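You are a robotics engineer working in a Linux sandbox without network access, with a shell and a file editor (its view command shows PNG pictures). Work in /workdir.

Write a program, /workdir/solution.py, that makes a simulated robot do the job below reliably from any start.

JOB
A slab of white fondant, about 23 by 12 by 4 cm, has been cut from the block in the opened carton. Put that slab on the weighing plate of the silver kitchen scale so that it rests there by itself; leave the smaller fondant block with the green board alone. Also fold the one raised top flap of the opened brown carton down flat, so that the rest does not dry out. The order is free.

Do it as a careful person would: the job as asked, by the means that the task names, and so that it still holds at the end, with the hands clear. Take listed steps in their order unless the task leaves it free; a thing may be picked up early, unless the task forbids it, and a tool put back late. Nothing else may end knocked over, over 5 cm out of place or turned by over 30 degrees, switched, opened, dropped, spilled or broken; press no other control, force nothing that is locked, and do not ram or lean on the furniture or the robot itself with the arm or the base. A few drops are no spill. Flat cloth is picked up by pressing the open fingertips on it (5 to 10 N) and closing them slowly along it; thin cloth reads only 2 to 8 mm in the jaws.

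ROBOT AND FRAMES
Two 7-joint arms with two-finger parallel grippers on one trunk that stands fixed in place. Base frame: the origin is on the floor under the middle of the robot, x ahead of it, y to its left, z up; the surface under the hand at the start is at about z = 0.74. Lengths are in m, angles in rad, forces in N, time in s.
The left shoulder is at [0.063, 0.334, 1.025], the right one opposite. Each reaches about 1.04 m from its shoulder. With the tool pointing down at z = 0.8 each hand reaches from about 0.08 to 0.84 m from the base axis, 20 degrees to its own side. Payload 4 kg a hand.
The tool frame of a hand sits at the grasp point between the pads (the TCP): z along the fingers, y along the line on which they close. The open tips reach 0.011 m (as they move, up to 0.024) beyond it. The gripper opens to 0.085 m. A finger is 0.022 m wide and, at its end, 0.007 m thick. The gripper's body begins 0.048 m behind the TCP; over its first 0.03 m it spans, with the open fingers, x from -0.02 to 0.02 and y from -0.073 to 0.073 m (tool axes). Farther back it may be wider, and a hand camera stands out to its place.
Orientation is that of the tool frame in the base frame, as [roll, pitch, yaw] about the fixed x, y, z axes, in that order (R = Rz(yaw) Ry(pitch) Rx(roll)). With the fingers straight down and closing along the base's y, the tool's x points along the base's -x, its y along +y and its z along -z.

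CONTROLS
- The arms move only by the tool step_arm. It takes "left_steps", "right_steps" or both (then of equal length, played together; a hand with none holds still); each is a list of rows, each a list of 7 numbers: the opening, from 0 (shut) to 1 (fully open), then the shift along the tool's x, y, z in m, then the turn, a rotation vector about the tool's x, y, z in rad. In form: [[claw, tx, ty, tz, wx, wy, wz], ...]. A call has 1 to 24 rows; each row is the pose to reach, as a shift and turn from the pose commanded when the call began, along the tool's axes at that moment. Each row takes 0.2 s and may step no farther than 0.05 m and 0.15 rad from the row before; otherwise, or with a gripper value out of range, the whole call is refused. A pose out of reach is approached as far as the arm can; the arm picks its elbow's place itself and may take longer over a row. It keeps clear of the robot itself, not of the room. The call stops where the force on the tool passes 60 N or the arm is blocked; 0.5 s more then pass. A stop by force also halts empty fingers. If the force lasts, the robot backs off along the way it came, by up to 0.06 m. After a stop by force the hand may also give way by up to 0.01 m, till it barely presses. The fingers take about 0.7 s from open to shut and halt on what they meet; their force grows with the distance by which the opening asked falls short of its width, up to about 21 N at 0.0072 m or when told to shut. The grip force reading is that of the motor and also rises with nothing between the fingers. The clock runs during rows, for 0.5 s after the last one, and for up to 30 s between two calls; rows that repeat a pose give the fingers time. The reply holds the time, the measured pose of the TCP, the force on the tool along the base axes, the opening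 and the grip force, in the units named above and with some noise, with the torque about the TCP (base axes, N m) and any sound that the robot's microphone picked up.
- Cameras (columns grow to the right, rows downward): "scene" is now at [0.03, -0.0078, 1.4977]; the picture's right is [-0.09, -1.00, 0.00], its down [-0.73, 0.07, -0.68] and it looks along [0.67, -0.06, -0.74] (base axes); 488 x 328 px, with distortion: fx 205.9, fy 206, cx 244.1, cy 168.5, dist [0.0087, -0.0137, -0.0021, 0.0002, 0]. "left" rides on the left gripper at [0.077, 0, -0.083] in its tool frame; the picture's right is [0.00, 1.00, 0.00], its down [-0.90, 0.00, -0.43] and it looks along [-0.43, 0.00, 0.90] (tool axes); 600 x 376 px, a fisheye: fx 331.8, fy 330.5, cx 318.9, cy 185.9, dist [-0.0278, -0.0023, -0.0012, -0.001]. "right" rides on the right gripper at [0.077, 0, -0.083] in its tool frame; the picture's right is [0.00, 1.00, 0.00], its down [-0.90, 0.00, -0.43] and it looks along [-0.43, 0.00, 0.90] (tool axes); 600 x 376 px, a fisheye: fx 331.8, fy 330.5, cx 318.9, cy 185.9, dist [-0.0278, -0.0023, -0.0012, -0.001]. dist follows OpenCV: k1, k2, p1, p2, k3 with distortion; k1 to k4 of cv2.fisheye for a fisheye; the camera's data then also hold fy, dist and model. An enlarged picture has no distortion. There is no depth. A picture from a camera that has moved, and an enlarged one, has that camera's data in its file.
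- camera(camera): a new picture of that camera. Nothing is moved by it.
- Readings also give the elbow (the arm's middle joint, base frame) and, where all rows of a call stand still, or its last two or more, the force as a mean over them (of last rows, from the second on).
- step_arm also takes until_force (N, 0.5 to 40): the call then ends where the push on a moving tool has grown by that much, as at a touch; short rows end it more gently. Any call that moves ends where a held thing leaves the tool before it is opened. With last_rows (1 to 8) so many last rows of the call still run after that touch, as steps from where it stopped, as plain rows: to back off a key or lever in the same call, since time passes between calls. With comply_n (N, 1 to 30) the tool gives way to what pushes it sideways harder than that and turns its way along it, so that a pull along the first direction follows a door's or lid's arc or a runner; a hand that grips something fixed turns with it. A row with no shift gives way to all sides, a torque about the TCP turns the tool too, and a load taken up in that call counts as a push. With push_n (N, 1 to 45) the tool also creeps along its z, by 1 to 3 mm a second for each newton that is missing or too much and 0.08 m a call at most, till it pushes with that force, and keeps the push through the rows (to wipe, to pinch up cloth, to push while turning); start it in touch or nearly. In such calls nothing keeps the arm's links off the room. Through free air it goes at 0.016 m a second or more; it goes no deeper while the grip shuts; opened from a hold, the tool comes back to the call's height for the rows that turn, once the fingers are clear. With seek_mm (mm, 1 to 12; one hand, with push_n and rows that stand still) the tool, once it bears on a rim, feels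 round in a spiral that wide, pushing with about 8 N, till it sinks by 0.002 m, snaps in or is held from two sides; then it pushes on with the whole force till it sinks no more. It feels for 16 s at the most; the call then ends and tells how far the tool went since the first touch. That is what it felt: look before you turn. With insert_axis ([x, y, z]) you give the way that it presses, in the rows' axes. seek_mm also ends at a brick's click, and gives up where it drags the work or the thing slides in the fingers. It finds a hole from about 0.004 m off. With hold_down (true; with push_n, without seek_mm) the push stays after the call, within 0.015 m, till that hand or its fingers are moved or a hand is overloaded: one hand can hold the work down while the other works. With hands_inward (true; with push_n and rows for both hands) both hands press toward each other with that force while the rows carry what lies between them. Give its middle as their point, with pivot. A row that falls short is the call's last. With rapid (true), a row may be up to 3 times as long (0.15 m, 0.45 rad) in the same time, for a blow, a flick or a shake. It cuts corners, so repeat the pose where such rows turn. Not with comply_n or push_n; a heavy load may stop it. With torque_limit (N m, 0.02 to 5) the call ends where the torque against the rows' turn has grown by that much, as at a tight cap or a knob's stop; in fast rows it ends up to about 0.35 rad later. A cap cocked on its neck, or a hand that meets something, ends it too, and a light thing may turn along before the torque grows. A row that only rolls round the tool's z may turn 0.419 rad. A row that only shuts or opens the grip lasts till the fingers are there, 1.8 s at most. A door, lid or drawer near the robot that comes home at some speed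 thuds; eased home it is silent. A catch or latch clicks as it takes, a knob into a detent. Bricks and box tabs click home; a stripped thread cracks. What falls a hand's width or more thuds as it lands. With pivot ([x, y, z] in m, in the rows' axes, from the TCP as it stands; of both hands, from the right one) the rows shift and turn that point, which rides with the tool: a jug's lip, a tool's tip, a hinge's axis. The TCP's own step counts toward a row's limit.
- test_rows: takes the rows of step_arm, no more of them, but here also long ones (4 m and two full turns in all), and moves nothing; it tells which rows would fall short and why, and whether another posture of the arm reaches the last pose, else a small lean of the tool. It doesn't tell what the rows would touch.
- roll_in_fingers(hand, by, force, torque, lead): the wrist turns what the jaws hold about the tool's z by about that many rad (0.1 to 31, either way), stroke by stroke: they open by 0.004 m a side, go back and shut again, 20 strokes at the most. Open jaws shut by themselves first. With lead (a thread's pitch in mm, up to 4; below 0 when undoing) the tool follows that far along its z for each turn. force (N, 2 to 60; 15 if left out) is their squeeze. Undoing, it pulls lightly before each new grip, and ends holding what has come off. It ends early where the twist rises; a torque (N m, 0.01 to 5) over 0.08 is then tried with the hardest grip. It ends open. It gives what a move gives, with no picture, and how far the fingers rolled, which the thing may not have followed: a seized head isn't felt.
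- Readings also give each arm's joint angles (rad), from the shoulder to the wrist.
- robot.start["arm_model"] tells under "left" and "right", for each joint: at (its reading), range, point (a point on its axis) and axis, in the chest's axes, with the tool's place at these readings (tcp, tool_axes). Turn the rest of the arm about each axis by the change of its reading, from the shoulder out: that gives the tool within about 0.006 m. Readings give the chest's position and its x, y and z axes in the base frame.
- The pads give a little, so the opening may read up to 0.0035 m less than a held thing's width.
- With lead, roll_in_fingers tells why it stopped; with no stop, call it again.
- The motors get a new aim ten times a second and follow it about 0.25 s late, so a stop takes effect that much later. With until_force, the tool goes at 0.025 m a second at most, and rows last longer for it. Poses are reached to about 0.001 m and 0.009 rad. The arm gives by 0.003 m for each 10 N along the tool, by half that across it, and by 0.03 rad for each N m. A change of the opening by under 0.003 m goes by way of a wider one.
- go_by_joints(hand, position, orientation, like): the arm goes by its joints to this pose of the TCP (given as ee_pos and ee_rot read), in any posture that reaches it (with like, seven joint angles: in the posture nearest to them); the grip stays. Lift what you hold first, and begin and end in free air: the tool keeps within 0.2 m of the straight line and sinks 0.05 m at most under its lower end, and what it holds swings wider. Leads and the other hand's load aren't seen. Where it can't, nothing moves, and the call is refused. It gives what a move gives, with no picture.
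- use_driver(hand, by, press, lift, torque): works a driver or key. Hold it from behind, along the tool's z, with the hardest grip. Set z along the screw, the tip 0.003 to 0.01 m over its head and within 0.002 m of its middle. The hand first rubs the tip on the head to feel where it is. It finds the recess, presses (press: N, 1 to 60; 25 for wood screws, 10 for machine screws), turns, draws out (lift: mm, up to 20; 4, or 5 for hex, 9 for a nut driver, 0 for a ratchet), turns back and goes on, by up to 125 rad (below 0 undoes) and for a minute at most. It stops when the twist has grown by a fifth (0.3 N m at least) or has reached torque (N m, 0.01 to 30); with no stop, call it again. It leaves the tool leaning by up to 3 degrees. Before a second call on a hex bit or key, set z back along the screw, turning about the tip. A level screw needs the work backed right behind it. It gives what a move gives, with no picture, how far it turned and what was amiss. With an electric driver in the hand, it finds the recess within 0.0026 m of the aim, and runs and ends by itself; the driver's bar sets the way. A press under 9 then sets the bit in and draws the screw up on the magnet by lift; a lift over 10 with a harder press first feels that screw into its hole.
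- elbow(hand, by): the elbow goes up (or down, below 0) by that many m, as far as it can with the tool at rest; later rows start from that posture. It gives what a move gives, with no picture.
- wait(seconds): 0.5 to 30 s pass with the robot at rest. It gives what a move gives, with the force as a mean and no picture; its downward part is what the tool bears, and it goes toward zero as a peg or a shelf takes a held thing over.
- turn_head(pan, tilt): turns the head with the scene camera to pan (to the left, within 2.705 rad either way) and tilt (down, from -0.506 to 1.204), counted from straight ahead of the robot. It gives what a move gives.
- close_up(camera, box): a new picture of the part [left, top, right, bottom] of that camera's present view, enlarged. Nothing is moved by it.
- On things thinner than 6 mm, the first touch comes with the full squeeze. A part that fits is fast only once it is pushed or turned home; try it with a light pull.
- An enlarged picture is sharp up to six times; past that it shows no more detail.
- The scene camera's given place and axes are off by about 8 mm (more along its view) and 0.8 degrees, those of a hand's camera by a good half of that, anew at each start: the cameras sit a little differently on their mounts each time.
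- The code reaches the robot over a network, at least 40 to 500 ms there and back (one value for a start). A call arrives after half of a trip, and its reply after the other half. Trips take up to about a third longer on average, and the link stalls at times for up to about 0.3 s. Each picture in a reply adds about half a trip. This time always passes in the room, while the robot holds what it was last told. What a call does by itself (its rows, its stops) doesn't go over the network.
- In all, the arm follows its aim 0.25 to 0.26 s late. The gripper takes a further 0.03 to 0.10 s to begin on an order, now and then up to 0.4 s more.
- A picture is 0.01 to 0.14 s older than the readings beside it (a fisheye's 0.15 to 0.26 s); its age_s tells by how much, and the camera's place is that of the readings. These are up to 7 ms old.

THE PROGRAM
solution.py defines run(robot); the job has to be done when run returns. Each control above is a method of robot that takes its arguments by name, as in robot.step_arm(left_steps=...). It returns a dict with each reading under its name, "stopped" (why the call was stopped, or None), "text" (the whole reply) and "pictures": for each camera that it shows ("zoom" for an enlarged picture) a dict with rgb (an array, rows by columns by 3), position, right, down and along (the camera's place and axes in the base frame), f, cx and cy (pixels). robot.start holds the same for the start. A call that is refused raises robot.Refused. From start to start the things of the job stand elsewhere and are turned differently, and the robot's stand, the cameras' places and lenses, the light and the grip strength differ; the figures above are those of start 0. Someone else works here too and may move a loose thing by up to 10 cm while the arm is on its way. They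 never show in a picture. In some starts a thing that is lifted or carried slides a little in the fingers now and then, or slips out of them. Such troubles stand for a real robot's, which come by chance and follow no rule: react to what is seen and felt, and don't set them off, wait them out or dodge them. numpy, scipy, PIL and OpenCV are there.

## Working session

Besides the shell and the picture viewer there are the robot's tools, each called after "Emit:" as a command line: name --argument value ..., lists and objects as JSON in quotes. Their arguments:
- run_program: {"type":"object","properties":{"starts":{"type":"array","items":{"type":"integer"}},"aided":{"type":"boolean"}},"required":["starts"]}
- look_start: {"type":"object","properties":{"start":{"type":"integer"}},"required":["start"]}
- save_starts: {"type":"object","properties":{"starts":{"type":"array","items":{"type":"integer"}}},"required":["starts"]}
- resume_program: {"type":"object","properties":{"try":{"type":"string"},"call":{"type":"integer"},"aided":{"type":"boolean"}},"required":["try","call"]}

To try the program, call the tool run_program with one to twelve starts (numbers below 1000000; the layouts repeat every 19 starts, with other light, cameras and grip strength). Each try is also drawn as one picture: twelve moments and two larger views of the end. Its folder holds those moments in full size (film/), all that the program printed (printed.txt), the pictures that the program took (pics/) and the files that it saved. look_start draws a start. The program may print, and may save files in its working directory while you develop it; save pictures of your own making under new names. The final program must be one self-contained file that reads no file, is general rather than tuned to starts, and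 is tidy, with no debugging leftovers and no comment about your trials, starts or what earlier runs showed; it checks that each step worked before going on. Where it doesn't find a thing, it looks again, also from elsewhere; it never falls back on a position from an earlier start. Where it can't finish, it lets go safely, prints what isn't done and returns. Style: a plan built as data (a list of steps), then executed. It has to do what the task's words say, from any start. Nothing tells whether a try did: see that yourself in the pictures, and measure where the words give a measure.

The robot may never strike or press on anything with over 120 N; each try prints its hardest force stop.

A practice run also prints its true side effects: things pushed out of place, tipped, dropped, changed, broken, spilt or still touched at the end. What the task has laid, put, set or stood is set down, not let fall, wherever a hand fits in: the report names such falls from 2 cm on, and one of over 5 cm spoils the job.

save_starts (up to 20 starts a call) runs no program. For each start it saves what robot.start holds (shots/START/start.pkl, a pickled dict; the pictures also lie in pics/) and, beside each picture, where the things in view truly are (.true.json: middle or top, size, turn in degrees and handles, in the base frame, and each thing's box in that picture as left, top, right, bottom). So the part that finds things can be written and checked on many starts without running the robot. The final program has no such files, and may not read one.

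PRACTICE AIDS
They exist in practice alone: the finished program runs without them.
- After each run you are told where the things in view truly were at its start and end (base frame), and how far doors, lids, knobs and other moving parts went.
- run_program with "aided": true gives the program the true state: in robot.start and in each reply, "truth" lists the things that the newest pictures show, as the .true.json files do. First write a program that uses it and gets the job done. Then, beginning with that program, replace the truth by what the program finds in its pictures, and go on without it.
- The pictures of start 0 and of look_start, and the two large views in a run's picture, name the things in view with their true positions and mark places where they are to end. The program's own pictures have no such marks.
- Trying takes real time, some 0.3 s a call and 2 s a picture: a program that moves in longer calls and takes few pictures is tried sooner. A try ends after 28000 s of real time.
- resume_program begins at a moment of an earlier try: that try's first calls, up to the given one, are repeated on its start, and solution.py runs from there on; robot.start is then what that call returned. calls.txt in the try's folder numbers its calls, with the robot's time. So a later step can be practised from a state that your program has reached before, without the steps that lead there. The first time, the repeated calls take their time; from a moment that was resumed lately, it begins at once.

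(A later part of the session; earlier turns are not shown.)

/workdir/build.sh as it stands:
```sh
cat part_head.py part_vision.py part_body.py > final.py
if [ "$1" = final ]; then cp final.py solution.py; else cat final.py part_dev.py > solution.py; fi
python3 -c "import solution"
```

```bash
cd /workdir && sed -n 1,480p part_body.py
```

```text
THINGS = {
    "slab": Thing(slab_shape(), SLAB, np.radians(np.arange(0, 180, 12)), 0.55, 0.009, ((0.52, 0.05), (0.3, 0.42))),
    "scale": Thing(scale_shape(), SCALE, np.radians(np.arange(-180, 180, 10)), 0.5, 0.011, ((0.52, 0.05), (0.3, 0.42))),
    "carton": Thing(carton_shape(), CARTON, np.radians(np.arange(-40, 41, 8)), 0.55, 0.014, ((0.85, 0.0), (0.27, 0.5))),
}
SLAB_TOP = slab_top_shape()


def wrap(angle, around=0.0, period=2 * np.pi):
    return (angle - around + period / 2) % period - period / 2 + around


def point_of(place, part):
    """A part of a thing, in the base frame."""
    return Rotation.from_euler("z", place.yaw).apply(part) + (*place.xy, TABLE_Z)


def gap(place, size, xy):
    """Distance of a point from a thing's footprint; negative inside."""
    local = Rotation.from_euler("z", -place.yaw).apply([*(np.asarray(xy)[:2] - place.xy), 0.0])
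    beyond = np.abs(local[:2]) - size[:2] / 2
    return np.linalg.norm(np.maximum(beyond, 0)) + min(beyond.max(), 0)


def flap_is_raised(view, carton):
    """The blue liner shows, or the flap's edges stand out above the carton."""
    liner = view.sample("blue", 0.0, *project(view.pic, point_of(carton, LINER)[None])).mean()
    pose = [[*carton.xy, carton.z, carton.yaw]]
    edges = max(view.scores(flap_shape(a), pose, 2.0)[0] for a in np.radians(np.arange(12, 151, 2)))
    return liner > 0.3 or edges > 0.6


# ---------------------------------------------------------------- reach
# A Pose has the jaws' line level. Its heading is the bearing of the hand's camera side, not wrapped, so that
# it stays within the wrist's range; its lean swings the fingers from straight down toward that bearing.

def axes(pose):
    return Rotation.from_euler("ZY", [pose.heading, -pose.lean]).as_matrix() @ np.diag([1.0, -1.0, -1.0])


def backed(pose, distance):
    return pose._replace(p=pose.p - distance * axes(pose)[:, 2])


def raised(pose, height):
    return pose._replace(p=pose.p + height * UP)


def between(a, b, share):
    return Pose(*(x + (y - x) * share for x, y in zip(a, b)))


def wrist_of(pose):
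    h, lean = pose.heading, pose.lean
    return pose.p - WRIST_TO_TCP * np.array([np.sin(lean) * np.cos(h), np.sin(lean) * np.sin(h), -np.cos(lean)])


def arm_plane(hand, pose):
    """Bearing and distance of the wrist from the shoulder, and the shoulder and elbow angles, elbow up."""
    x, y, z = wrist_of(pose) - SHOULDER[hand]
    span = np.sqrt(x * x + y * y + z * z)
    at_shoulder = np.arccos(np.clip((UPPER_ARM**2 + span**2 - FOREARM**2) / (2 * UPPER_ARM * span), -1, 1))
    elbow = np.arccos(np.clip((span**2 - UPPER_ARM**2 - FOREARM**2) / (2 * UPPER_ARM * FOREARM), -1, 1))
    return np.arctan2(y, x), span, np.arctan2(np.hypot(x, y), z) - at_shoulder, elbow


def posture(hand, pose):
    bearing, _, shoulder, elbow = arm_plane(hand, pose)
    twist = pose.heading - bearing
    wrist = np.pi - shoulder - elbow - pose.lean * np.cos(twist)
    return [-SIDE[hand] * bearing, shoulder, 0.0, elbow, 0.0, wrist, -SIDE[hand] * twist]


def moment(hand, pose):
    """What the shoulder bears with the slab in hand; the masses are lumped at elbow, wrist and TCP."""
    bearing, _, shoulder, _ = arm_plane(hand, pose)
    wrist, tcp = ((p - SHOULDER[hand])[:2] @ (np.cos(bearing), np.sin(bearing)) for p in (wrist_of(pose), pose.p))
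    return 18.0 * UPPER_ARM * np.sin(shoulder) + 19.9 * wrist + (10.4 + SLAB_WEIGHT) * tcp


def workable(hand, pose, slack=0.0):
    """The arm can bear the slab at this pose and back out of it. Slack (m) eases the margins."""
    bearing, span, _, _ = arm_plane(hand, pose)
    return (abs(pose.heading - bearing) < (2.4 if pose.lean < 0.1 else 1.8) + 10 * slack
            and span > 0.32 - slack
            and np.hypot(*wrist_of(pose)[:2]) > 0.27 - slack
            and moment(hand, pose) < SHOULDER_MOMENT + 50 * slack
            and arm_plane(hand, backed(pose, HOVER))[1] < 0.712 + slack)


def grip_pose(foot, heading, lean):
    """Jaws over the middle of the standing slab, as deep as the fingers' inner links allow."""
    depth = 0.026 * np.cos(lean) - 0.02 * np.sin(lean)
    return Pose(np.asarray(foot) + (SLAB[2] - depth) * UP, heading, lean)


def best_leg(foot, yaw, target, target_yaw, on_scale):
    """The easiest way for one hand to take the slab from its foot to the target, or None."""
    options = []
    for hand, lean in product(SIDE, np.radians([0, 10, 20, 30, 40])):
        grasps = [grip_pose(foot, h, lean) for h in wrap(yaw) + np.pi * np.arange(-2, 3)]
        grasps = [g for g in grasps if workable(hand, g)]
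        releases = [grip_pose(target, h, lean) for h in target_yaw + np.radians(np.arange(-270, 271, 15)) if grasps]
        for release, grasp in product([r for r in releases if workable(hand, r)], grasps):
            cost = (3 * lean + 1.5 * abs(wrap(release.heading - target_yaw, period=np.pi))
                    + 0.2 * abs(release.heading - grasp.heading)
                    + 0.1 * abs(grasp.heading - arm_plane(hand, grasp)[0])
                    + 0.1 * max(moment(hand, grasp), moment(hand, release), 28))
            options.append((cost, Leg(hand, grasp, release, on_scale)))
    return min(options, key=lambda option: option[0])[1] if options else None


def plan_leg(foot, yaw, scale):
    """Straight to the plate if one arm can; else to a free spot nearer the robot, for either arm to go on from."""
    plate, across = point_of(scale, PLATE), wrap(scale.yaw + np.pi / 2)
    leg = best_leg(foot, yaw, plate, across, True)
    if leg:
        return leg
    for distance, bearing in product((0.1, 0.15, 0.2, 0.25), np.radians([150, 180, 120, 210])):
        spot = np.array([foot[0] + distance * np.cos(bearing), foot[1] + distance * np.sin(bearing), TABLE_Z])
        if spot[0] > 0.35 and gap(scale, SCALE, spot) > 0.11:
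            leg = best_leg(foot, yaw, spot, 0.0, False)
            if leg and best_leg(spot + (0.02, -0.02, 0), leg.release.heading, plate, across, True):
                return leg
    raise Trouble("neither arm can take the slab to the scale")


PARK = {hand: Pose(np.array([0.48, 0.52 * side, 1.15]), side * np.pi / 2, 0.0) for hand, side in SIDE.items()}
LOOKOUT = {hand: Pose(np.array([0.52, 0.14 * side, 1.22]), 0.0, 0.65) for hand, side in SIDE.items()}
HEAD_POSES = ((0.0, 0.85), (0.3, 1.0), (-0.3, 0.7))


# ---------------------------------------------------------------- the robot's controls

class Body:
    def __init__(self, robot):
        self.robot = robot
        self.reading = robot.start
        self.claw = dict.fromkeys(SIDE, 1.0)
        self.head = None
        self.scene = None
        self.mount_error = {hand: self.sight_pads(hand) for hand in SIDE}

    def sight_pads(self, hand):
        """How far off its true place the hand's camera sees a pad; it sees everything else as far off."""
        pic = self.reading["pictures"][hand]
        p, r = self.frame(hand)
        in_tool = {axis: r.T @ pic[axis] for axis in ("right", "down", "along")}
        view = View({**pic, **in_tool, "position": r.T @ (pic["position"] - p)})
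        pads = view.find(pads_shape(), (0.0, 0.0), (0.016, 0.016), np.arange(-0.016, 0.017, 0.002), [0.0], 0.002)
        return np.append(pads.xy, pads.z) if pads.score > 0.55 else np.zeros(3)

    def frame(self, hand):
        return (np.array(self.reading[f"{hand}_ee_pos"]),
                Rotation.from_euler("xyz", self.reading[f"{hand}_ee_rot"]).as_matrix())

    def pose(self, hand):
        p, r = self.frame(hand)
        pose = Pose(p, np.arctan2(r[0, 1], -r[1, 1]), np.arctan2(r[2, 0], -r[2, 2]))
        by_joint = arm_plane(hand, pose)[0] - SIDE[hand] * self.reading[f"{hand}_joint angles"][6]
        return pose._replace(heading=wrap(pose.heading, by_joint))

    def opening(self, hand):
        return self.reading[f"{hand}_opening"]

    def load(self, hand):
        """The weight that the hand bears, and the sideways push on it."""
        self.reading = self.robot.wait(seconds=0.5)
        x, y, z = self.reading[f"{hand}_force"]
        return -z, np.hypot(x, y)

    def move(self, hand, goals, step=0.035, until_force=None):
        """Go through the goals in straight lines; False if the move was stopped."""
        path, last = [], self.pose(hand)
        for goal in goals:
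            turn = np.hypot(goal.heading - last.heading, goal.lean - last.lean)
            count = int(max(np.linalg.norm(goal.p - last.p) / step, turn / 0.11)) + 1
            path += [between(last, goal, (i + 1) / count) for i in range(count)]
            last = goal
        options = {"until_force": until_force} if until_force else {}
        for first in range(0, len(path), 24):
            p, r = self.frame(hand)
            rows = [[self.claw[hand], *(r.T @ (pose.p - p)).tolist(),
                     *Rotation.from_matrix(r.T @ axes(pose)).as_rotvec().tolist()] for pose in path[first:first + 24]]
            self.reading = self.robot.step_arm(**{f"{hand}_steps": rows}, **options)
            if self.reading["stopped"]:
                return False
        return True

    def go(self, hand, goals, step=0.035, until_force=None):
        """A move that has to arrive."""
        if not self.move(hand, goals, step, until_force):
            raise Trouble(f"the {hand} hand was stopped on its way")
        now = self.pose(hand)
        if np.linalg.norm(now.p - goals[-1].p) > 0.012 or abs(now.heading - goals[-1].heading) > 0.08:
            raise Trouble(f"the {hand} hand fell short of its goal")

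    def grip(self, hand, claw):
        self.claw[hand] = claw
        self.reading = self.robot.step_arm(**{f"{hand}_steps": [[claw, 0, 0, 0, 0, 0, 0]]})

    def park(self, hand):
        """Back out, rise above everything on the table and go to the side, elbow up."""
        now, goal = self.pose(hand), PARK[hand]
        if np.linalg.norm(now.p - goal.p) < 0.01:
            return
        if now.p[2] < 1.12:
            inward = (SHOULDER[hand] - now.p) * (1, 1, 0) * 0.25
            self.move(hand, [raised(now, 0.02), now._replace(p=now.p + inward + (1.14 - now.p[2]) * UP)])
        orientation = Rotation.from_matrix(axes(goal)).as_euler("xyz")
        try:
            self.reading = self.robot.go_by_joints(hand=hand, position=goal.p.tolist(), orientation=orientation.tolist(),
                                                   like=[float(angle) for angle in posture(hand, goal)])
        except self.robot.Refused:
            self.move(hand, [goal])

    def turn_head(self, head):
        if head != self.head:
            self.reading = self.robot.turn_head(pan=head[0], tilt=head[1])
            self.scene = self.robot.camera(camera="scene")["pictures"]["scene"]
            self.head = head

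    def hand_view(self, hand):
        pic = self.robot.camera(camera=hand)["pictures"][hand]
        return View({**pic, "position": pic["position"] - self.frame(hand)[1] @ self.mount_error[hand]})

    def view(self, camera, middle, half, height):
        """A new picture; that of the head camera is enlarged to the given part of the table."""
        if camera != "scene":
            return self.hand_view(camera)
        corners = [(*np.add(middle, np.multiply(half, signs)), TABLE_Z + z)
                   for signs in product((-1, 1), repeat=2) for z in (0, height)]
        u, v = project(self.scene, corners)
        rows, columns = self.scene["rgb"].shape[:2]
        box = [int(np.clip(u.min(), 0, columns - 40)), int(np.clip(v.min(), 0, rows - 40)),
               int(np.clip(u.max(), 40, columns)), int(np.clip(v.max(), 40, rows))]
        return View(self.robot.close_up(camera="scene", box=box)["pictures"]["zoom"])


# ---------------------------------------------------------------- the job

class Job:
    def __init__(self, robot):
        self.body = Body(robot)
        self.places = {}
        self.scene_error = np.zeros(2)
        self.leg = None
        self.holding = False
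        self.seat = 0.0
        self.slide = 0.0

    # Finding things.

    def foot_of(self, xy):
        """What the slab stands on at this spot."""
        on_scale = "scale" in self.places and gap(self.places["scale"], SCALE, xy) < 0
        return np.array([*xy, TABLE_Z + SCALE[2] * on_scale])

    def fit(self, name, camera, middle, half):
        """The best match near middle in a new picture, as that camera has it."""
        thing = THINGS[name]
        view = self.body.view(camera, middle, np.add(half, thing.size[0] / 2), thing.size[2] + 0.1 * (name == "carton"))
        z = self.foot_of(middle)[2] if name == "slab" and max(half) < 0.2 else TABLE_Z
        return view, view.find(thing.shape, middle, half, [z], thing.yaws, thing.step)

    def sight(self, name, camera, near, within):
        """The thing's place if that camera shows it near that spot, else None."""
        error = self.scene_error if camera == "scene" else 0.0
        _, place = self.fit(name, camera, near + error, (within, within))
        return place._replace(xy=place.xy - error) if place.score >= THINGS[name].least_score else None

    def search(self, name):
        """Find a thing anywhere in reach: from the head, turned several ways, then from each hand."""
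        for camera, where in [("scene", head) for head in HEAD_POSES] + list(LOOKOUT.items()):
            if camera == "scene":
                self.body.turn_head(where)
            else:
                self.body.go(camera, [where])
            _, rough = self.fit(name, camera, *THINGS[name].area)
            place = self.sight(name, camera, rough.xy, 0.05)
            if camera != "scene":
                self.body.park(camera)
            if place:
                self.body.turn_head(HEAD_POSES[0])
                self.places[name] = place
                return place
        raise Trouble(f"the {name} is not to be seen")

    def refine(self, name, hand):
        """Measure a thing from close by; how far it lies from where it was thought to be."""
        known = self.places[name]
        place = self.sight(name, hand, known.xy, 0.12)
        if place is None:
            raise Trouble(f"the {name} is no longer where it was")
        shift = np.linalg.norm(place.xy - known.xy)
        if name != "slab" and shift < 0.03:
            self.scene_error += known.xy - place.xy
        self.places[name] = place
        return shift

    def watch_scale(self):
        """Follow the scale if it has been moved, with whichever camera sees past the arm."""
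        idle = next(hand for hand in SIDE if hand != self.leg.hand)
        for camera in ("scene", idle, self.leg.hand):
            place = self.sight("scale", camera, self.places["scale"].xy, 0.12)
            if place:
                if np.linalg.norm(place.xy - self.places["scale"].xy) > 0.02:
                    self.places["scale"] = place
                return

    # Hands.

    def clear_hands(self):
        for hand in SIDE:
            self.body.park(hand)

    def hands_are_clear(self):
        return all(np.linalg.norm(self.body.pose(hand).p - PARK[hand].p) < 0.03 for hand in SIDE)

    # The flap.

    def flap_is_flat(self):
        if "carton" not in self.places:
            self.search("carton")
        view, carton = self.fit("carton", "scene", self.places["carton"].xy + self.scene_error, (0.12, 0.12))
        if carton.score < THINGS["carton"].least_score:
            del self.places["carton"]
            raise Trouble("the carton is no longer where it was")
        self.places["carton"] = carton._replace(xy=carton.xy - self.scene_error)
        return not flap_is_raised(view, carton)

    def by_flap(self, degrees, off, along=-0.07):
        """Pose of the shut fingers, off the outer side of the flap when that is open by this angle."""
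        carton, angle = self.places["carton"], np.radians(degrees)
        out, normal = np.array([0, np.cos(angle), np.sin(angle)]), np.array([0, -np.sin(angle), np.cos(angle)])
        return Pose(point_of(carton, HINGE + (along, 0, 0) + 0.08 * out + off * normal), carton.yaw + 0.45, 0.87)

    def carton_viewpoint(self):
        carton = self.places["carton"]
        return Pose(point_of(carton, HINGE + (-0.3, -0.02, 0.17)), carton.yaw + 0.15, 1.0)

    def look_at_carton(self):
        for _ in range(3):
            self.body.go("right", [self.carton_viewpoint()])
            if self.refine("carton", "right") < 0.04:
                return
        raise Trouble("the carton does not stay put")

    def get_behind_flap(self):
        self.body.grip("right", 0.0)
        self.body.go("right", [raised(self.by_flap(120, 0.08, along=-0.25), 0.03)])
        self.body.go("right", [self.by_flap(120, 0.08)], 0.02, until_force=8)

    def sweep_flap_over(self):
        self.body.go("right", [self.by_flap(a, 0.037) for a in range(120, -1, -10)], 0.015, until_force=8)

    def press_flap_home(self):
        flat = self.by_flap(0, TIPS_BELOW_TCP + 0.003)
        touched = not self.body.move("right", [raised(flat, -0.012)], 0.0005, until_force=3)
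        height = self.body.pose("right").p[2] - flat.p[2]
        self.body.go("right", [raised(flat, 0.06), self.carton_viewpoint()], 0.025)
        self.body.grip("right", 1.0)
        if not touched or height > 0.008:
            raise Trouble("the flap was not felt to lie flat")

    # The slab.

    def slab_is_on_plate(self):
        scale, slab = self.search("scale"), self.search("slab")
        return np.linalg.norm(slab.xy - point_of(scale, PLATE)[:2]) < 0.025

    def update_leg(self):
        """Fit the chosen leg to the latest places, or choose anew if it no longer works."""
        slab, scale, leg = self.places["slab"], self.places["scale"], self.leg
        foot = self.foot_of(slab.xy)
        if leg:
            grasp = grip_pose(foot, wrap(slab.yaw, leg.grasp.heading, np.pi), leg.grasp.lean)
            release = self.release_pose()
            spot_free = leg.on_scale or gap(scale, SCALE, release.p) > 0.09
            if spot_free and all(workable(leg.hand, pose, 0.015) for pose in (grasp, release)):
                self.leg = leg._replace(grasp=grasp, release=release)
                return
        self.leg = plan_leg(foot, slab.yaw, scale)
        if leg and leg.hand != self.leg.hand:
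            self.body.park(leg.hand)

    def release_pose(self):
        release = self.leg.release
        if not self.leg.on_scale:
            return release
        return grip_pose(point_of(self.places["scale"], PLATE), release.heading, release.lean)

    def hover_over(self, pose):
        """Go over a grip pose, at a height that clears the slab whether it stands on the table or the scale."""
        hand, hover = self.leg.hand, backed(pose, HOVER)
        now = self.body.pose(hand)
        self.body.go(hand, [raised(between(now, hover, share), 0.02) for share in (0.2, 0.8)] + [hover])

    def look_at_scale(self):
        self.leg = None
        self.update_leg()
        if self.leg.on_scale and gap(self.places["scale"], SCALE, self.places["slab"].xy) > 0.03:
            self.hover_over(self.leg.release)
            self.refine("scale", self.leg.hand)
            self.update_leg()

    def look_at_slab(self):
        for _ in range(4):
            before = self.leg
            self.hover_over(before.grasp)
            shift = self.refine("slab", before.hand)
            self.update_leg()
            turn = abs(self.leg.grasp.heading - before.grasp.heading) + abs(self.leg.grasp.lean - before.grasp.lean)
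            if shift < 0.02 and turn < 0.15 and self.leg.hand == before.hand:
                return
        raise Trouble("the slab does not stay put")

    def reach_round_slab(self):
        hand, grasp = self.leg.hand, self.leg.grasp
        self.body.go(hand, [backed(grasp, HOVER - 0.01), grasp], 0.005, until_force=4)
        _, slab = self.fit("slab", hand, grasp.p[:2], (0.12, 0.12))
        if np.linalg.norm(slab.xy - grasp.p[:2]) > 0.02:
            raise Trouble("the slab is not between the jaws")

    def grasp_slab(self):
        self.body.grip(self.leg.hand, 0.0)
        self.holding = True
        if not self.jaws_on_slab():
            raise Trouble("the jaws did not close on the slab")
        self.seat, self.slide = self.sight_seat(), 0.0

    def jaws_on_slab(self):
        return abs(self.body.opening(self.leg.hand) - SLAB[1]) < 0.008

    def sight_seat(self):
        """How much lower in the jaws than in a full grip the hand's camera sees the slab's top."""
        view = self.body.hand_view(self.leg.hand)
        now = self.body.pose(self.leg.hand)
        foot = now.p - grip_pose(np.zeros(3), now.heading, now.lean).p
        shifts = np.array(list(product(np.arange(-0.012, 0.012, 0.0003), np.arange(-0.012, 0.06, 0.0007))))
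        feet = foot + shifts @ (axes(now)[:, 1], -UP)
        scores = view.scores(SLAB_TOP, np.column_stack([feet, np.full(len(feet), now.heading)]), 2.0)
        return shifts[scores.argmax(), 1]

    def holding_at(self, pose, foot_z):
        """This grip pose at the height that puts the held slab's foot at foot_z."""
        return grip_pose((*pose.p[:2], foot_z + self.slide), pose.heading, pose.lean)

    def gap_to_scale(self):
        return gap(self.places["scale"], SCALE, self.body.pose(self.leg.hand).p)

    def lift_slab(self):
        """Have the slab hang free, its foot just above the plate's height, however far it has slid."""
        hand = self.leg.hand
        for _ in range(5):
            now = self.body.pose(hand)
            goal = self.holding_at(now, CARRY_Z)
            if goal.p[2] - now.p[2] > 0.003:
                self.body.go(hand, [goal], 0.006)
            weight, push = self.body.load(hand)
            if not self.jaws_on_slab():
                raise Trouble("the slab has slipped out of the jaws")
            self.slide = max(self.sight_seat() - self.seat, 0.0)
            if self.slide > MOST_SLIDE and self.gap_to_scale() > OFF_SCALE:
                raise Trouble("the slab has slid so far that it needs a new grip")
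            if self.holding_at(now, CARRY_Z).p[2] - self.body.pose(hand).p[2] < 0.006:
                if weight < 0.75 * SLAB_WEIGHT or push > 4:
                    raise Trouble("the slab does not hang free")
                return
        raise Trouble("the slab cannot be kept up")

    def carry_slab(self):
        """In short stretches that end at any change of force, with a look at the grip and the scale after each."""
        hand = self.leg.hand
        for _ in range(20):
            self.watch_scale()
            self.leg = self.leg._replace(release=self.release_pose())
            if not workable(hand, self.leg.release, 0.025):
```

```bash
cd /workdir && sed -n 480,600p part_body.py; cat part_dev.py part_inj.py summ.py lg.sh
```

```text
            if not workable(hand, self.leg.release, 0.025):
                raise Trouble("the scale is now out of this arm's reach")
            now, goal = self.body.pose(hand), self.leg.release
            distance = np.linalg.norm((goal.p - now.p)[:2])
            if distance < 0.005 and abs(goal.heading - now.heading) < 0.05:
                return
            goal = between(now, goal, 1 / np.ceil(distance / 0.15 + 1e-6))
            self.body.move(hand, [self.holding_at(goal, CARRY_Z)], 0.01, until_force=5)
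            self.lift_slab()
        raise Trouble("the slab could not be brought over its place")

    def set_down(self, support_z):
        """Lower the slab until it touches, then sink by as much as the arm gives until it stands by itself."""
        hand = self.leg.hand
        lowest = raised(self.holding_at(self.body.pose(hand), support_z), -0.01 - self.slide)
        for _ in range(8):
            weight, _ = self.body.load(hand)
            if weight < 3:
                return True
            if weight > 0.8 * SLAB_WEIGHT and self.body.move(hand, [lowest], 0.003, until_force=6):
                break
            self.body.move(hand, [raised(self.body.pose(hand), -0.0003 * weight)], 0.002)
        return False

    def lower_slab(self):
        if not self.set_down(TABLE_Z + SCALE[2] * self.leg.on_scale):
            raise Trouble("nothing bore the slab at its place")

    def let_go(self):
        hand = self.leg.hand
        self.body.grip(hand, 1.0)
        self.holding = False
        self.body.move(hand, [backed(self.body.pose(hand), HOVER)], 0.012)

    # Recovery.

    def put_away_slab(self):
        """Stand a held slab where it is, or where it was taken from if it is over the scale's edge."""
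        if not self.holding:
            return
        if self.jaws_on_slab():
            if ON_SCALE < self.gap_to_scale() < OFF_SCALE:
                path = [self.holding_at(pose, CARRY_Z) for pose in (self.body.pose(self.leg.hand), self.leg.grasp)]
                self.body.move(self.leg.hand, path, 0.006)
            self.set_down(TABLE_Z)
        self.let_go()

    def withdraw(self):
        for hand in SIDE:
            if self.body.pose(hand).p[2] < 1.05:
                self.body.move(hand, [backed(self.body.pose(hand), 0.05)], 0.012)
            self.body.park(hand)
            if self.body.claw[hand] < 1:
                self.body.grip(hand, 1.0)


FOLD = [Job.look_at_carton, Job.get_behind_flap, Job.sweep_flap_over, Job.press_flap_home, Job.clear_hands]
WEIGH = [Job.look_at_scale, Job.look_at_slab, Job.reach_round_slab, Job.grasp_slab, Job.lift_slab, Job.carry_slab,
         Job.lower_slab, Job.let_go, Job.clear_hands]
RECOVER = [Job.put_away_slab, Job.withdraw]
PLAN = [
    Step("the hands are out of the head camera's view", [Job.clear_hands], Job.hands_are_clear, 2),
    Step("the carton's flap lies flat", FOLD, Job.flap_is_flat, 3),
    Step("the slab stands on the scale's plate", WEIGH, Job.slab_is_on_plate, 10),
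    Step("the carton's flap still lies flat", FOLD, Job.flap_is_flat, 1),
    Step("the hands are clear", [Job.clear_hands], Job.hands_are_clear, 2),
]


def recover(job, refused):
    for action in RECOVER:
        try:
            action(job)
        except refused as refusal:
            print(f"While letting go: {refusal}")


def achieve(job, step, refused):
    """Check the step's goal and, while it is not met and tries are left, run its actions."""
    for tries_left in range(step.tries, -1, -1):
        try:
            if step.done(job):
                return True
            for action in step.act if tries_left else []:
                action(job)
        except (Trouble, refused) as trouble:
            print(f"While seeing to it that {step.goal}: {trouble}")
            recover(job, refused)
    return False


def run(robot):
    job = Job(robot)
    for step in PLAN:
        print(f"{'Done' if achieve(job, step, robot.Refused) else 'NOT DONE'}: {step.goal}")


# ---- development logging
import pickle as _pk, builtins as _bi, traceback as _tb
_LOG, _TXT = [], []
def print(*a):
    _TXT.append(' '.join(map(str, a)))
    if not str(a[0]).startswith('Done'): _bi.print(*a)
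class _Spy:
    def __init__(s, r): s.r = r; s.start = r.start; s.Refused = r.Refused; s.T = {}; s.n = 0; s.note(r.start)
    def note(s, r):
        for t in r.get('truth', []): s.T[t['name']] = t
    def __getattr__(s, name):
        def call(**kw):
            r = getattr(s.r, name)(**kw); s.note(r); s.n += 1
            for c, p in r.get('pictures', {}).items():
                _LOG.append((f'{s.n}', c, p, dict(s.T), {}))
            hs = [h for h in SIDE if f'{h}_steps' in kw or kw.get('hand') == h] or ([_JOB[0].leg.hand] if name == 'wait' else [])
            tr = [(t.get('centre'), t.get('yaw'), t.get('tilt')) for k, t in s.T.items() if k.startswith('front end left')]
            for h in hs:
                _TXT.append(f"{s.n:3} {name[:4]} {h[0]} t{r['clock']} {r[h+'_ee_pos']} F{r[h+'_force']} M{r[h+'_moment']} o{r[h+'_opening']} g{r[h+'_gripper_force']} J{np.round(r[h+'_joint angles'],1)} {tr or ''} {(r['stopped'] or '')[:110]} {' '.join(l for l in r['text'].split(chr(10)) if 'heard' in l)}")
            if not hs: _TXT.append(f"{s.n:3} {name} {kw} {tr or ''}")
            return r
        return call
_JOB = []
_fit, _init, _run = Job.fit, Job.__init__, run
def _fit2(self, name, camera, middle, half):
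    v, p = _fit(self, name, camera, middle, half)
    _TXT.append(f"    fit {name} {camera} {np.round(p.xy,4)} z{p.z:.3f} yaw{np.degrees(p.yaw):.1f} s={p.score:.2f} half{half[0]}")
    return v, p
def _init2(self, robot): _init(self, robot); _JOB[:] = [self]
Job.fit, Job.__init__ = _fit2, _init2
_seat = Job.sight_seat
def _seat2(self):
    d = _seat(self)
    t = [t for k, t in self.body.robot.T.items() if k.startswith('front end left')]
    now = self.body.pose(self.leg.hand)
    true = now.p[2] - grip_pose(np.zeros(3), 0, now.lean).p[2] - (t[0]['centre'][2] - 0.113) if t else np.nan
    _TXT.append(f"    seat {d*1e3:.1f} ref {self.seat*1e3:.1f} slide {(d-self.seat)*1e3:.1f} true {true*1e3:.1f}")
    return d
Job.sight_seat = _seat2
def _named(f):
    def g(job):
        _TXT.append(f'== {f.__name__}' + (f' {job.leg.hand} lean {np.degrees(job.leg.grasp.lean):.0f} {np.degrees([job.leg.grasp.heading, job.leg.release.heading]).round()} on_scale {job.leg.on_scale}' if f.__name__ == 'grasp_slab' else ''))
        return f(job)
    return g
FOLD[:] = map(_named, FOLD); WEIGH[:] = map(_named, WEIGH); RECOVER[:] = map(_named, RECOVER)
def run(robot):
    _LOG.clear(); _TXT.clear()
    try: _run(_Spy(robot))
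    except Exception: _TXT.append(_tb.format_exc()); raise
    finally:
        _pk.dump(_LOG, open('log.pkl', 'wb')); open('log.txt', 'w').write('\n'.join(_TXT) + '\n')

# ---- fault injection (development only)
_LAY = {0:(.587,-.06),1:(.383,-.118),2:(.494,-.048),3:(.424,-.038),4:(.593,-.114),5:(.521,-.093),6:(.431,-.025),7:(.453,-.021),8:(.409,-.015),9:(.586,-.151),10:(.425,-.016),11:(.563,-.1),12:(.579,-.056),13:(.544,-.094),14:(.567,-.103),15:(.555,-.108),16:(.469,-.022),17:(.399,-.046),18:(.415,-.069)}
_CASES = {0:'slab_early',1:'scale_early',2:'slab_late_on_top',3:'slab_late_along',5:'scale_late',6:'drop_table',7:'drop_edge',8:'blind',9:'carton',10:'regrip',12:'lean40',13:'lean30',14:'slab_late_far',15:'drop_plate',16:'slip_edge',17:'scale_last',18:'scale_early2'}
_run2 = run
def _shift(job, name, d): job.places[name] = job.places[name]._replace(xy=job.places[name].xy + d)
def _before(lst, i, f):
    g = lst[i]; st = {}
    def h(job):
        if not st: st[1] = 1; _TXT.append('!! inject'); f(job)
        return g(job)
    lst[i] = h
def run(robot):
    global MOST_SLIDE, best_leg
    c = [t['centre'] for t in robot.start['truth'] if t['name'].startswith('front end left')][0]
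    case = _CASES[min(_LAY, key=lambda k: np.hypot(*(np.array(_LAY[k]) - c[:2])))]
    _bi.print('case', case)
    def regrasp(d):
        def f(job):
            h = job.leg.grasp.heading; v = np.array([[np.cos(h), -np.sin(h)], [np.sin(h), np.cos(h)]]) @ d
            _shift(job, 'slab', v); job.update_leg(); job.hover_over(job.leg.grasp)
        return f
    def drop(where, rows):
        lift = Job.lift_slab; st = {}
        def carry(job):
            if not st:
                st[1] = 1; hand = job.leg.hand; now = job.body.pose(hand)
                for s in np.arange(0, 1.001, 0.005):
                    p = between(now, job.leg.release, s)
                    if gap(job.places['scale'], SCALE, p.p) < where: break
                job.body.move(hand, [job.holding_at(p, CARRY_Z)], 0.01); _TXT.append('!! drop')
                job.body.reading = job.body.robot.step_arm(**{f'{hand}_steps': [[c, 0, 0, 0, 0, 0, 0] for c in rows]})
                job.body.claw[hand] = 0.0
                job.lift_slab()
        _before(WEIGH, 5, carry)
    if case == 'slab_early': _before(WEIGH, 0, lambda j: _shift(j, 'slab', (-0.06, 0.08)))
    if case == 'scale_early': _before(WEIGH, 0, lambda j: _shift(j, 'scale', (0.07, 0.07)))
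    if case == 'scale_early2': _before(WEIGH, 0, lambda j: _shift(j, 'scale', (0.0, -0.1)))
    if case == 'slab_late_on_top': _before(WEIGH, 2, regrasp((0.0, 0.04)))
    if case == 'slab_late_along': _before(WEIGH, 2, regrasp((0.045, 0.0)))
    if case == 'slab_late_far': _before(WEIGH, 2, regrasp((0.0, 0.085)))
    if case == 'scale_late': _before(WEIGH, 5, lambda j: _shift(j, 'scale', (0.08, -0.06)))
    if case == 'scale_last':
        def f(job):
            _shift(job, 'scale', (0.045, 0.0)); job.leg = job.leg._replace(release=job.release_pose())
            job.body.move(job.leg.hand, [job.holding_at(job.leg.release, CARRY_Z)], 0.01)
        _before(WEIGH, 6, f)
    if case == 'drop_table': drop(0.1, [0.6, 0.6, 0, 0])
    if case == 'drop_edge': drop(0.015, [0.6, 0.6, 0, 0])
    if case == 'slip_edge': drop(0.0, [0.56, 0, 0])
    if case == 'drop_plate': drop(-0.05, [0.6, 0.6, 0, 0])
    if case == 'carton': _before(FOLD, 0, lambda j: _shift(j, 'carton', (-0.06, 0.08)))
    if case == 'regrip':
        def f(job): job.seat -= 0.02
        _before(WEIGH, 5, f)
    if case == 'blind':
        sight, n = Job.sight, {}
        def s2(self, name, camera, near, within):
            n[name] = n.get(name, 0) + 1
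            return None if n[name] <= (4 if name == 'slab' else 3) else sight(self, name, camera, near, within)
        Job.sight = s2
    if case.startswith('lean'):
        import inspect
        exec(inspect.getsource(best_leg).replace('[0, 10, 20, 30, 40]', f'[{case[4:]}]'), globals())
    _run2(robot)
import sys,glob,pickle,numpy as np,re
for d in sorted(glob.glob(f'runs/{sys.argv[1]}_*')):
    txt=open(d+'/log.txt').read()
    L=pickle.load(open(d+'/log.pkl','rb'))
    ev=[]; last={}
    for tag,cam,p,T,_ in L:
        for k,t in T.items():
            if 'centre' not in t: continue
            c=np.array(t['centre'])
            if k in last and np.linalg.norm(c-last[k])>0.003 and not k.startswith('front end') and 'flap' not in k: ev.append((tag,k,np.round(c-last[k],3).tolist()))
            last[k]=c
    pre=txt.split('== grasp_slab')[0]
    ps=sorted(set(re.findall(r'\[\(\[([^\]]*)\], ([-0-9.]+)',pre)))
    sl=[]
    for m in re.finditer(r'wait . t[0-9.]+ \[[^,]*, [^,]*, ([0-9.]+)\].*\[\(\[[^,]*, [^,]*, ([0-9.]+)\], [-0-9.]+, ([0-9]+)\)',txt):
        sl.append((round((float(m[1])-float(m[2]))*1000),int(m[3])))
    se=[(float(a),float(b)) for a,b in re.findall(r'slide ([-0-9.]+) true ([-0-9.]+)',txt.split('== lift_slab',1)[-1])]
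    print(d[5:],[l[14:].replace(' on_scale True','').replace('lean ','') for l in txt.split('\n') if l.startswith('== grasp')],'MOVED '+str(ps) if len(ps)>1 else '',ev or '',f'hang {sl[0][0]}..{max(s[0] for s in sl)} tilt {max(s[1] for s in sl)}' if sl else '',f'seen {max(a for a,b in se):.0f} err {min(a-b for a,b in se):.0f}..{max(a-b for a,b in se):.0f}' if se else '',[l for l in txt.split('\n') if l.startswith(('While','NOT'))] or '',re.findall('heard: (.*)',txt) or '')
sed -n "/${2:-== reach_round}/,/${3:-NEVER}/p" runs/$1/log.txt | sed -E 's/J\[[^]]*\]//; s/stopped in (row [0-9]+).*/STOP \1/; s/ g[0-9.]+ //' | grep -vE "^ *[0-9]+ (close_up|camera)" | cut -c1-200
```

Emit:
run_program --starts '[193]' --aided true

```text
start 193: the program ran to its end; ended at 135 s after 57 calls; force stops 0; side effects: none; picture: runs/012_start193/film.png
truly, at the start (base frame, m): front end left fondant slab of the opened carton middle [0.424, -0.038, 0.853], turned 35.0 degrees; kitchen scale pan top [0.393, 0.2, 0.758], turned -90.0 degrees; opened carton right flap middle [0.896, -0.229, 1.037], turned to 120.0 degrees (shut 0.0, open 150.0); kitchen scale tare button middle [0.299, 0.145, 0.759], slid to -0.0 (shut 0.0, open 0.002); kitchen scale middle [0.375, 0.2, 0.749], turned -90.0 degrees
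truly, at the end (base frame, m): front end left fondant slab of the opened carton middle [0.395, 0.199, 0.871], turned 91.0 degrees; kitchen scale pan top [0.393, 0.2, 0.758], turned -90.0 degrees; opened carton right flap middle [0.891, -0.142, 0.989], turned to -0.0 degrees (shut 0.0, open 150.0); wire bow middle [0.548, 0.5, 0.75], turned -90.0 degrees; taped carton front flap middle [0.854, 0.525, 0.985], turned to -0.0 degrees (shut 0.0, open 150.0); yellow-ended wooden block middle [0.719, -0.522, 0.797], turned -135.0 degrees; bottom wax paper sheet middle [0.612, -0.397, 0.74]; middle wax paper sheet middle [0.613, -0.395, 0.741]; top wax paper sheet middle [0.614, -0.393, 0.741]
truly, parts that move: opened carton right flap turns from 0 (shut) to 150 (open) degrees: 120 at the start, -0 to 120 on the way, -0 at the end; kitchen scale tare button slides from 0 (shut) to 2 (open) mm: -0 at the start, -0 to -0 on the way, -0 at the end; taped carton front flap turns from 0 (shut) to 150 (open) degrees: -0 at the start, -0 to -0 on the way, -0 at the end; opened carton front flap turns from 0 (shut) to 150 (open) degrees: -0 at the start, -0 to -0 on the way, -0 at the end; opened carton left flap turns from 0 (shut) to 150 (open) degrees: -0 at the start, -0 to -0 on the way, -0 at the end; opened carton back flap turns from 0 (shut) to 150 (open) degrees: -0 at the start, -0 to -0 on the way, -0 at the end; opened carton torn flap turns from 0 (shut) to 150 (open) degrees: -0 at the start, -0 to -0 on the way, -0 at the end
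```

```bash
cd /workdir && sh build.sh && cat final.py part_dev.py part_inj.py > solution.py && python3 -c "import solution" && echo ok
```

```text
ok
```

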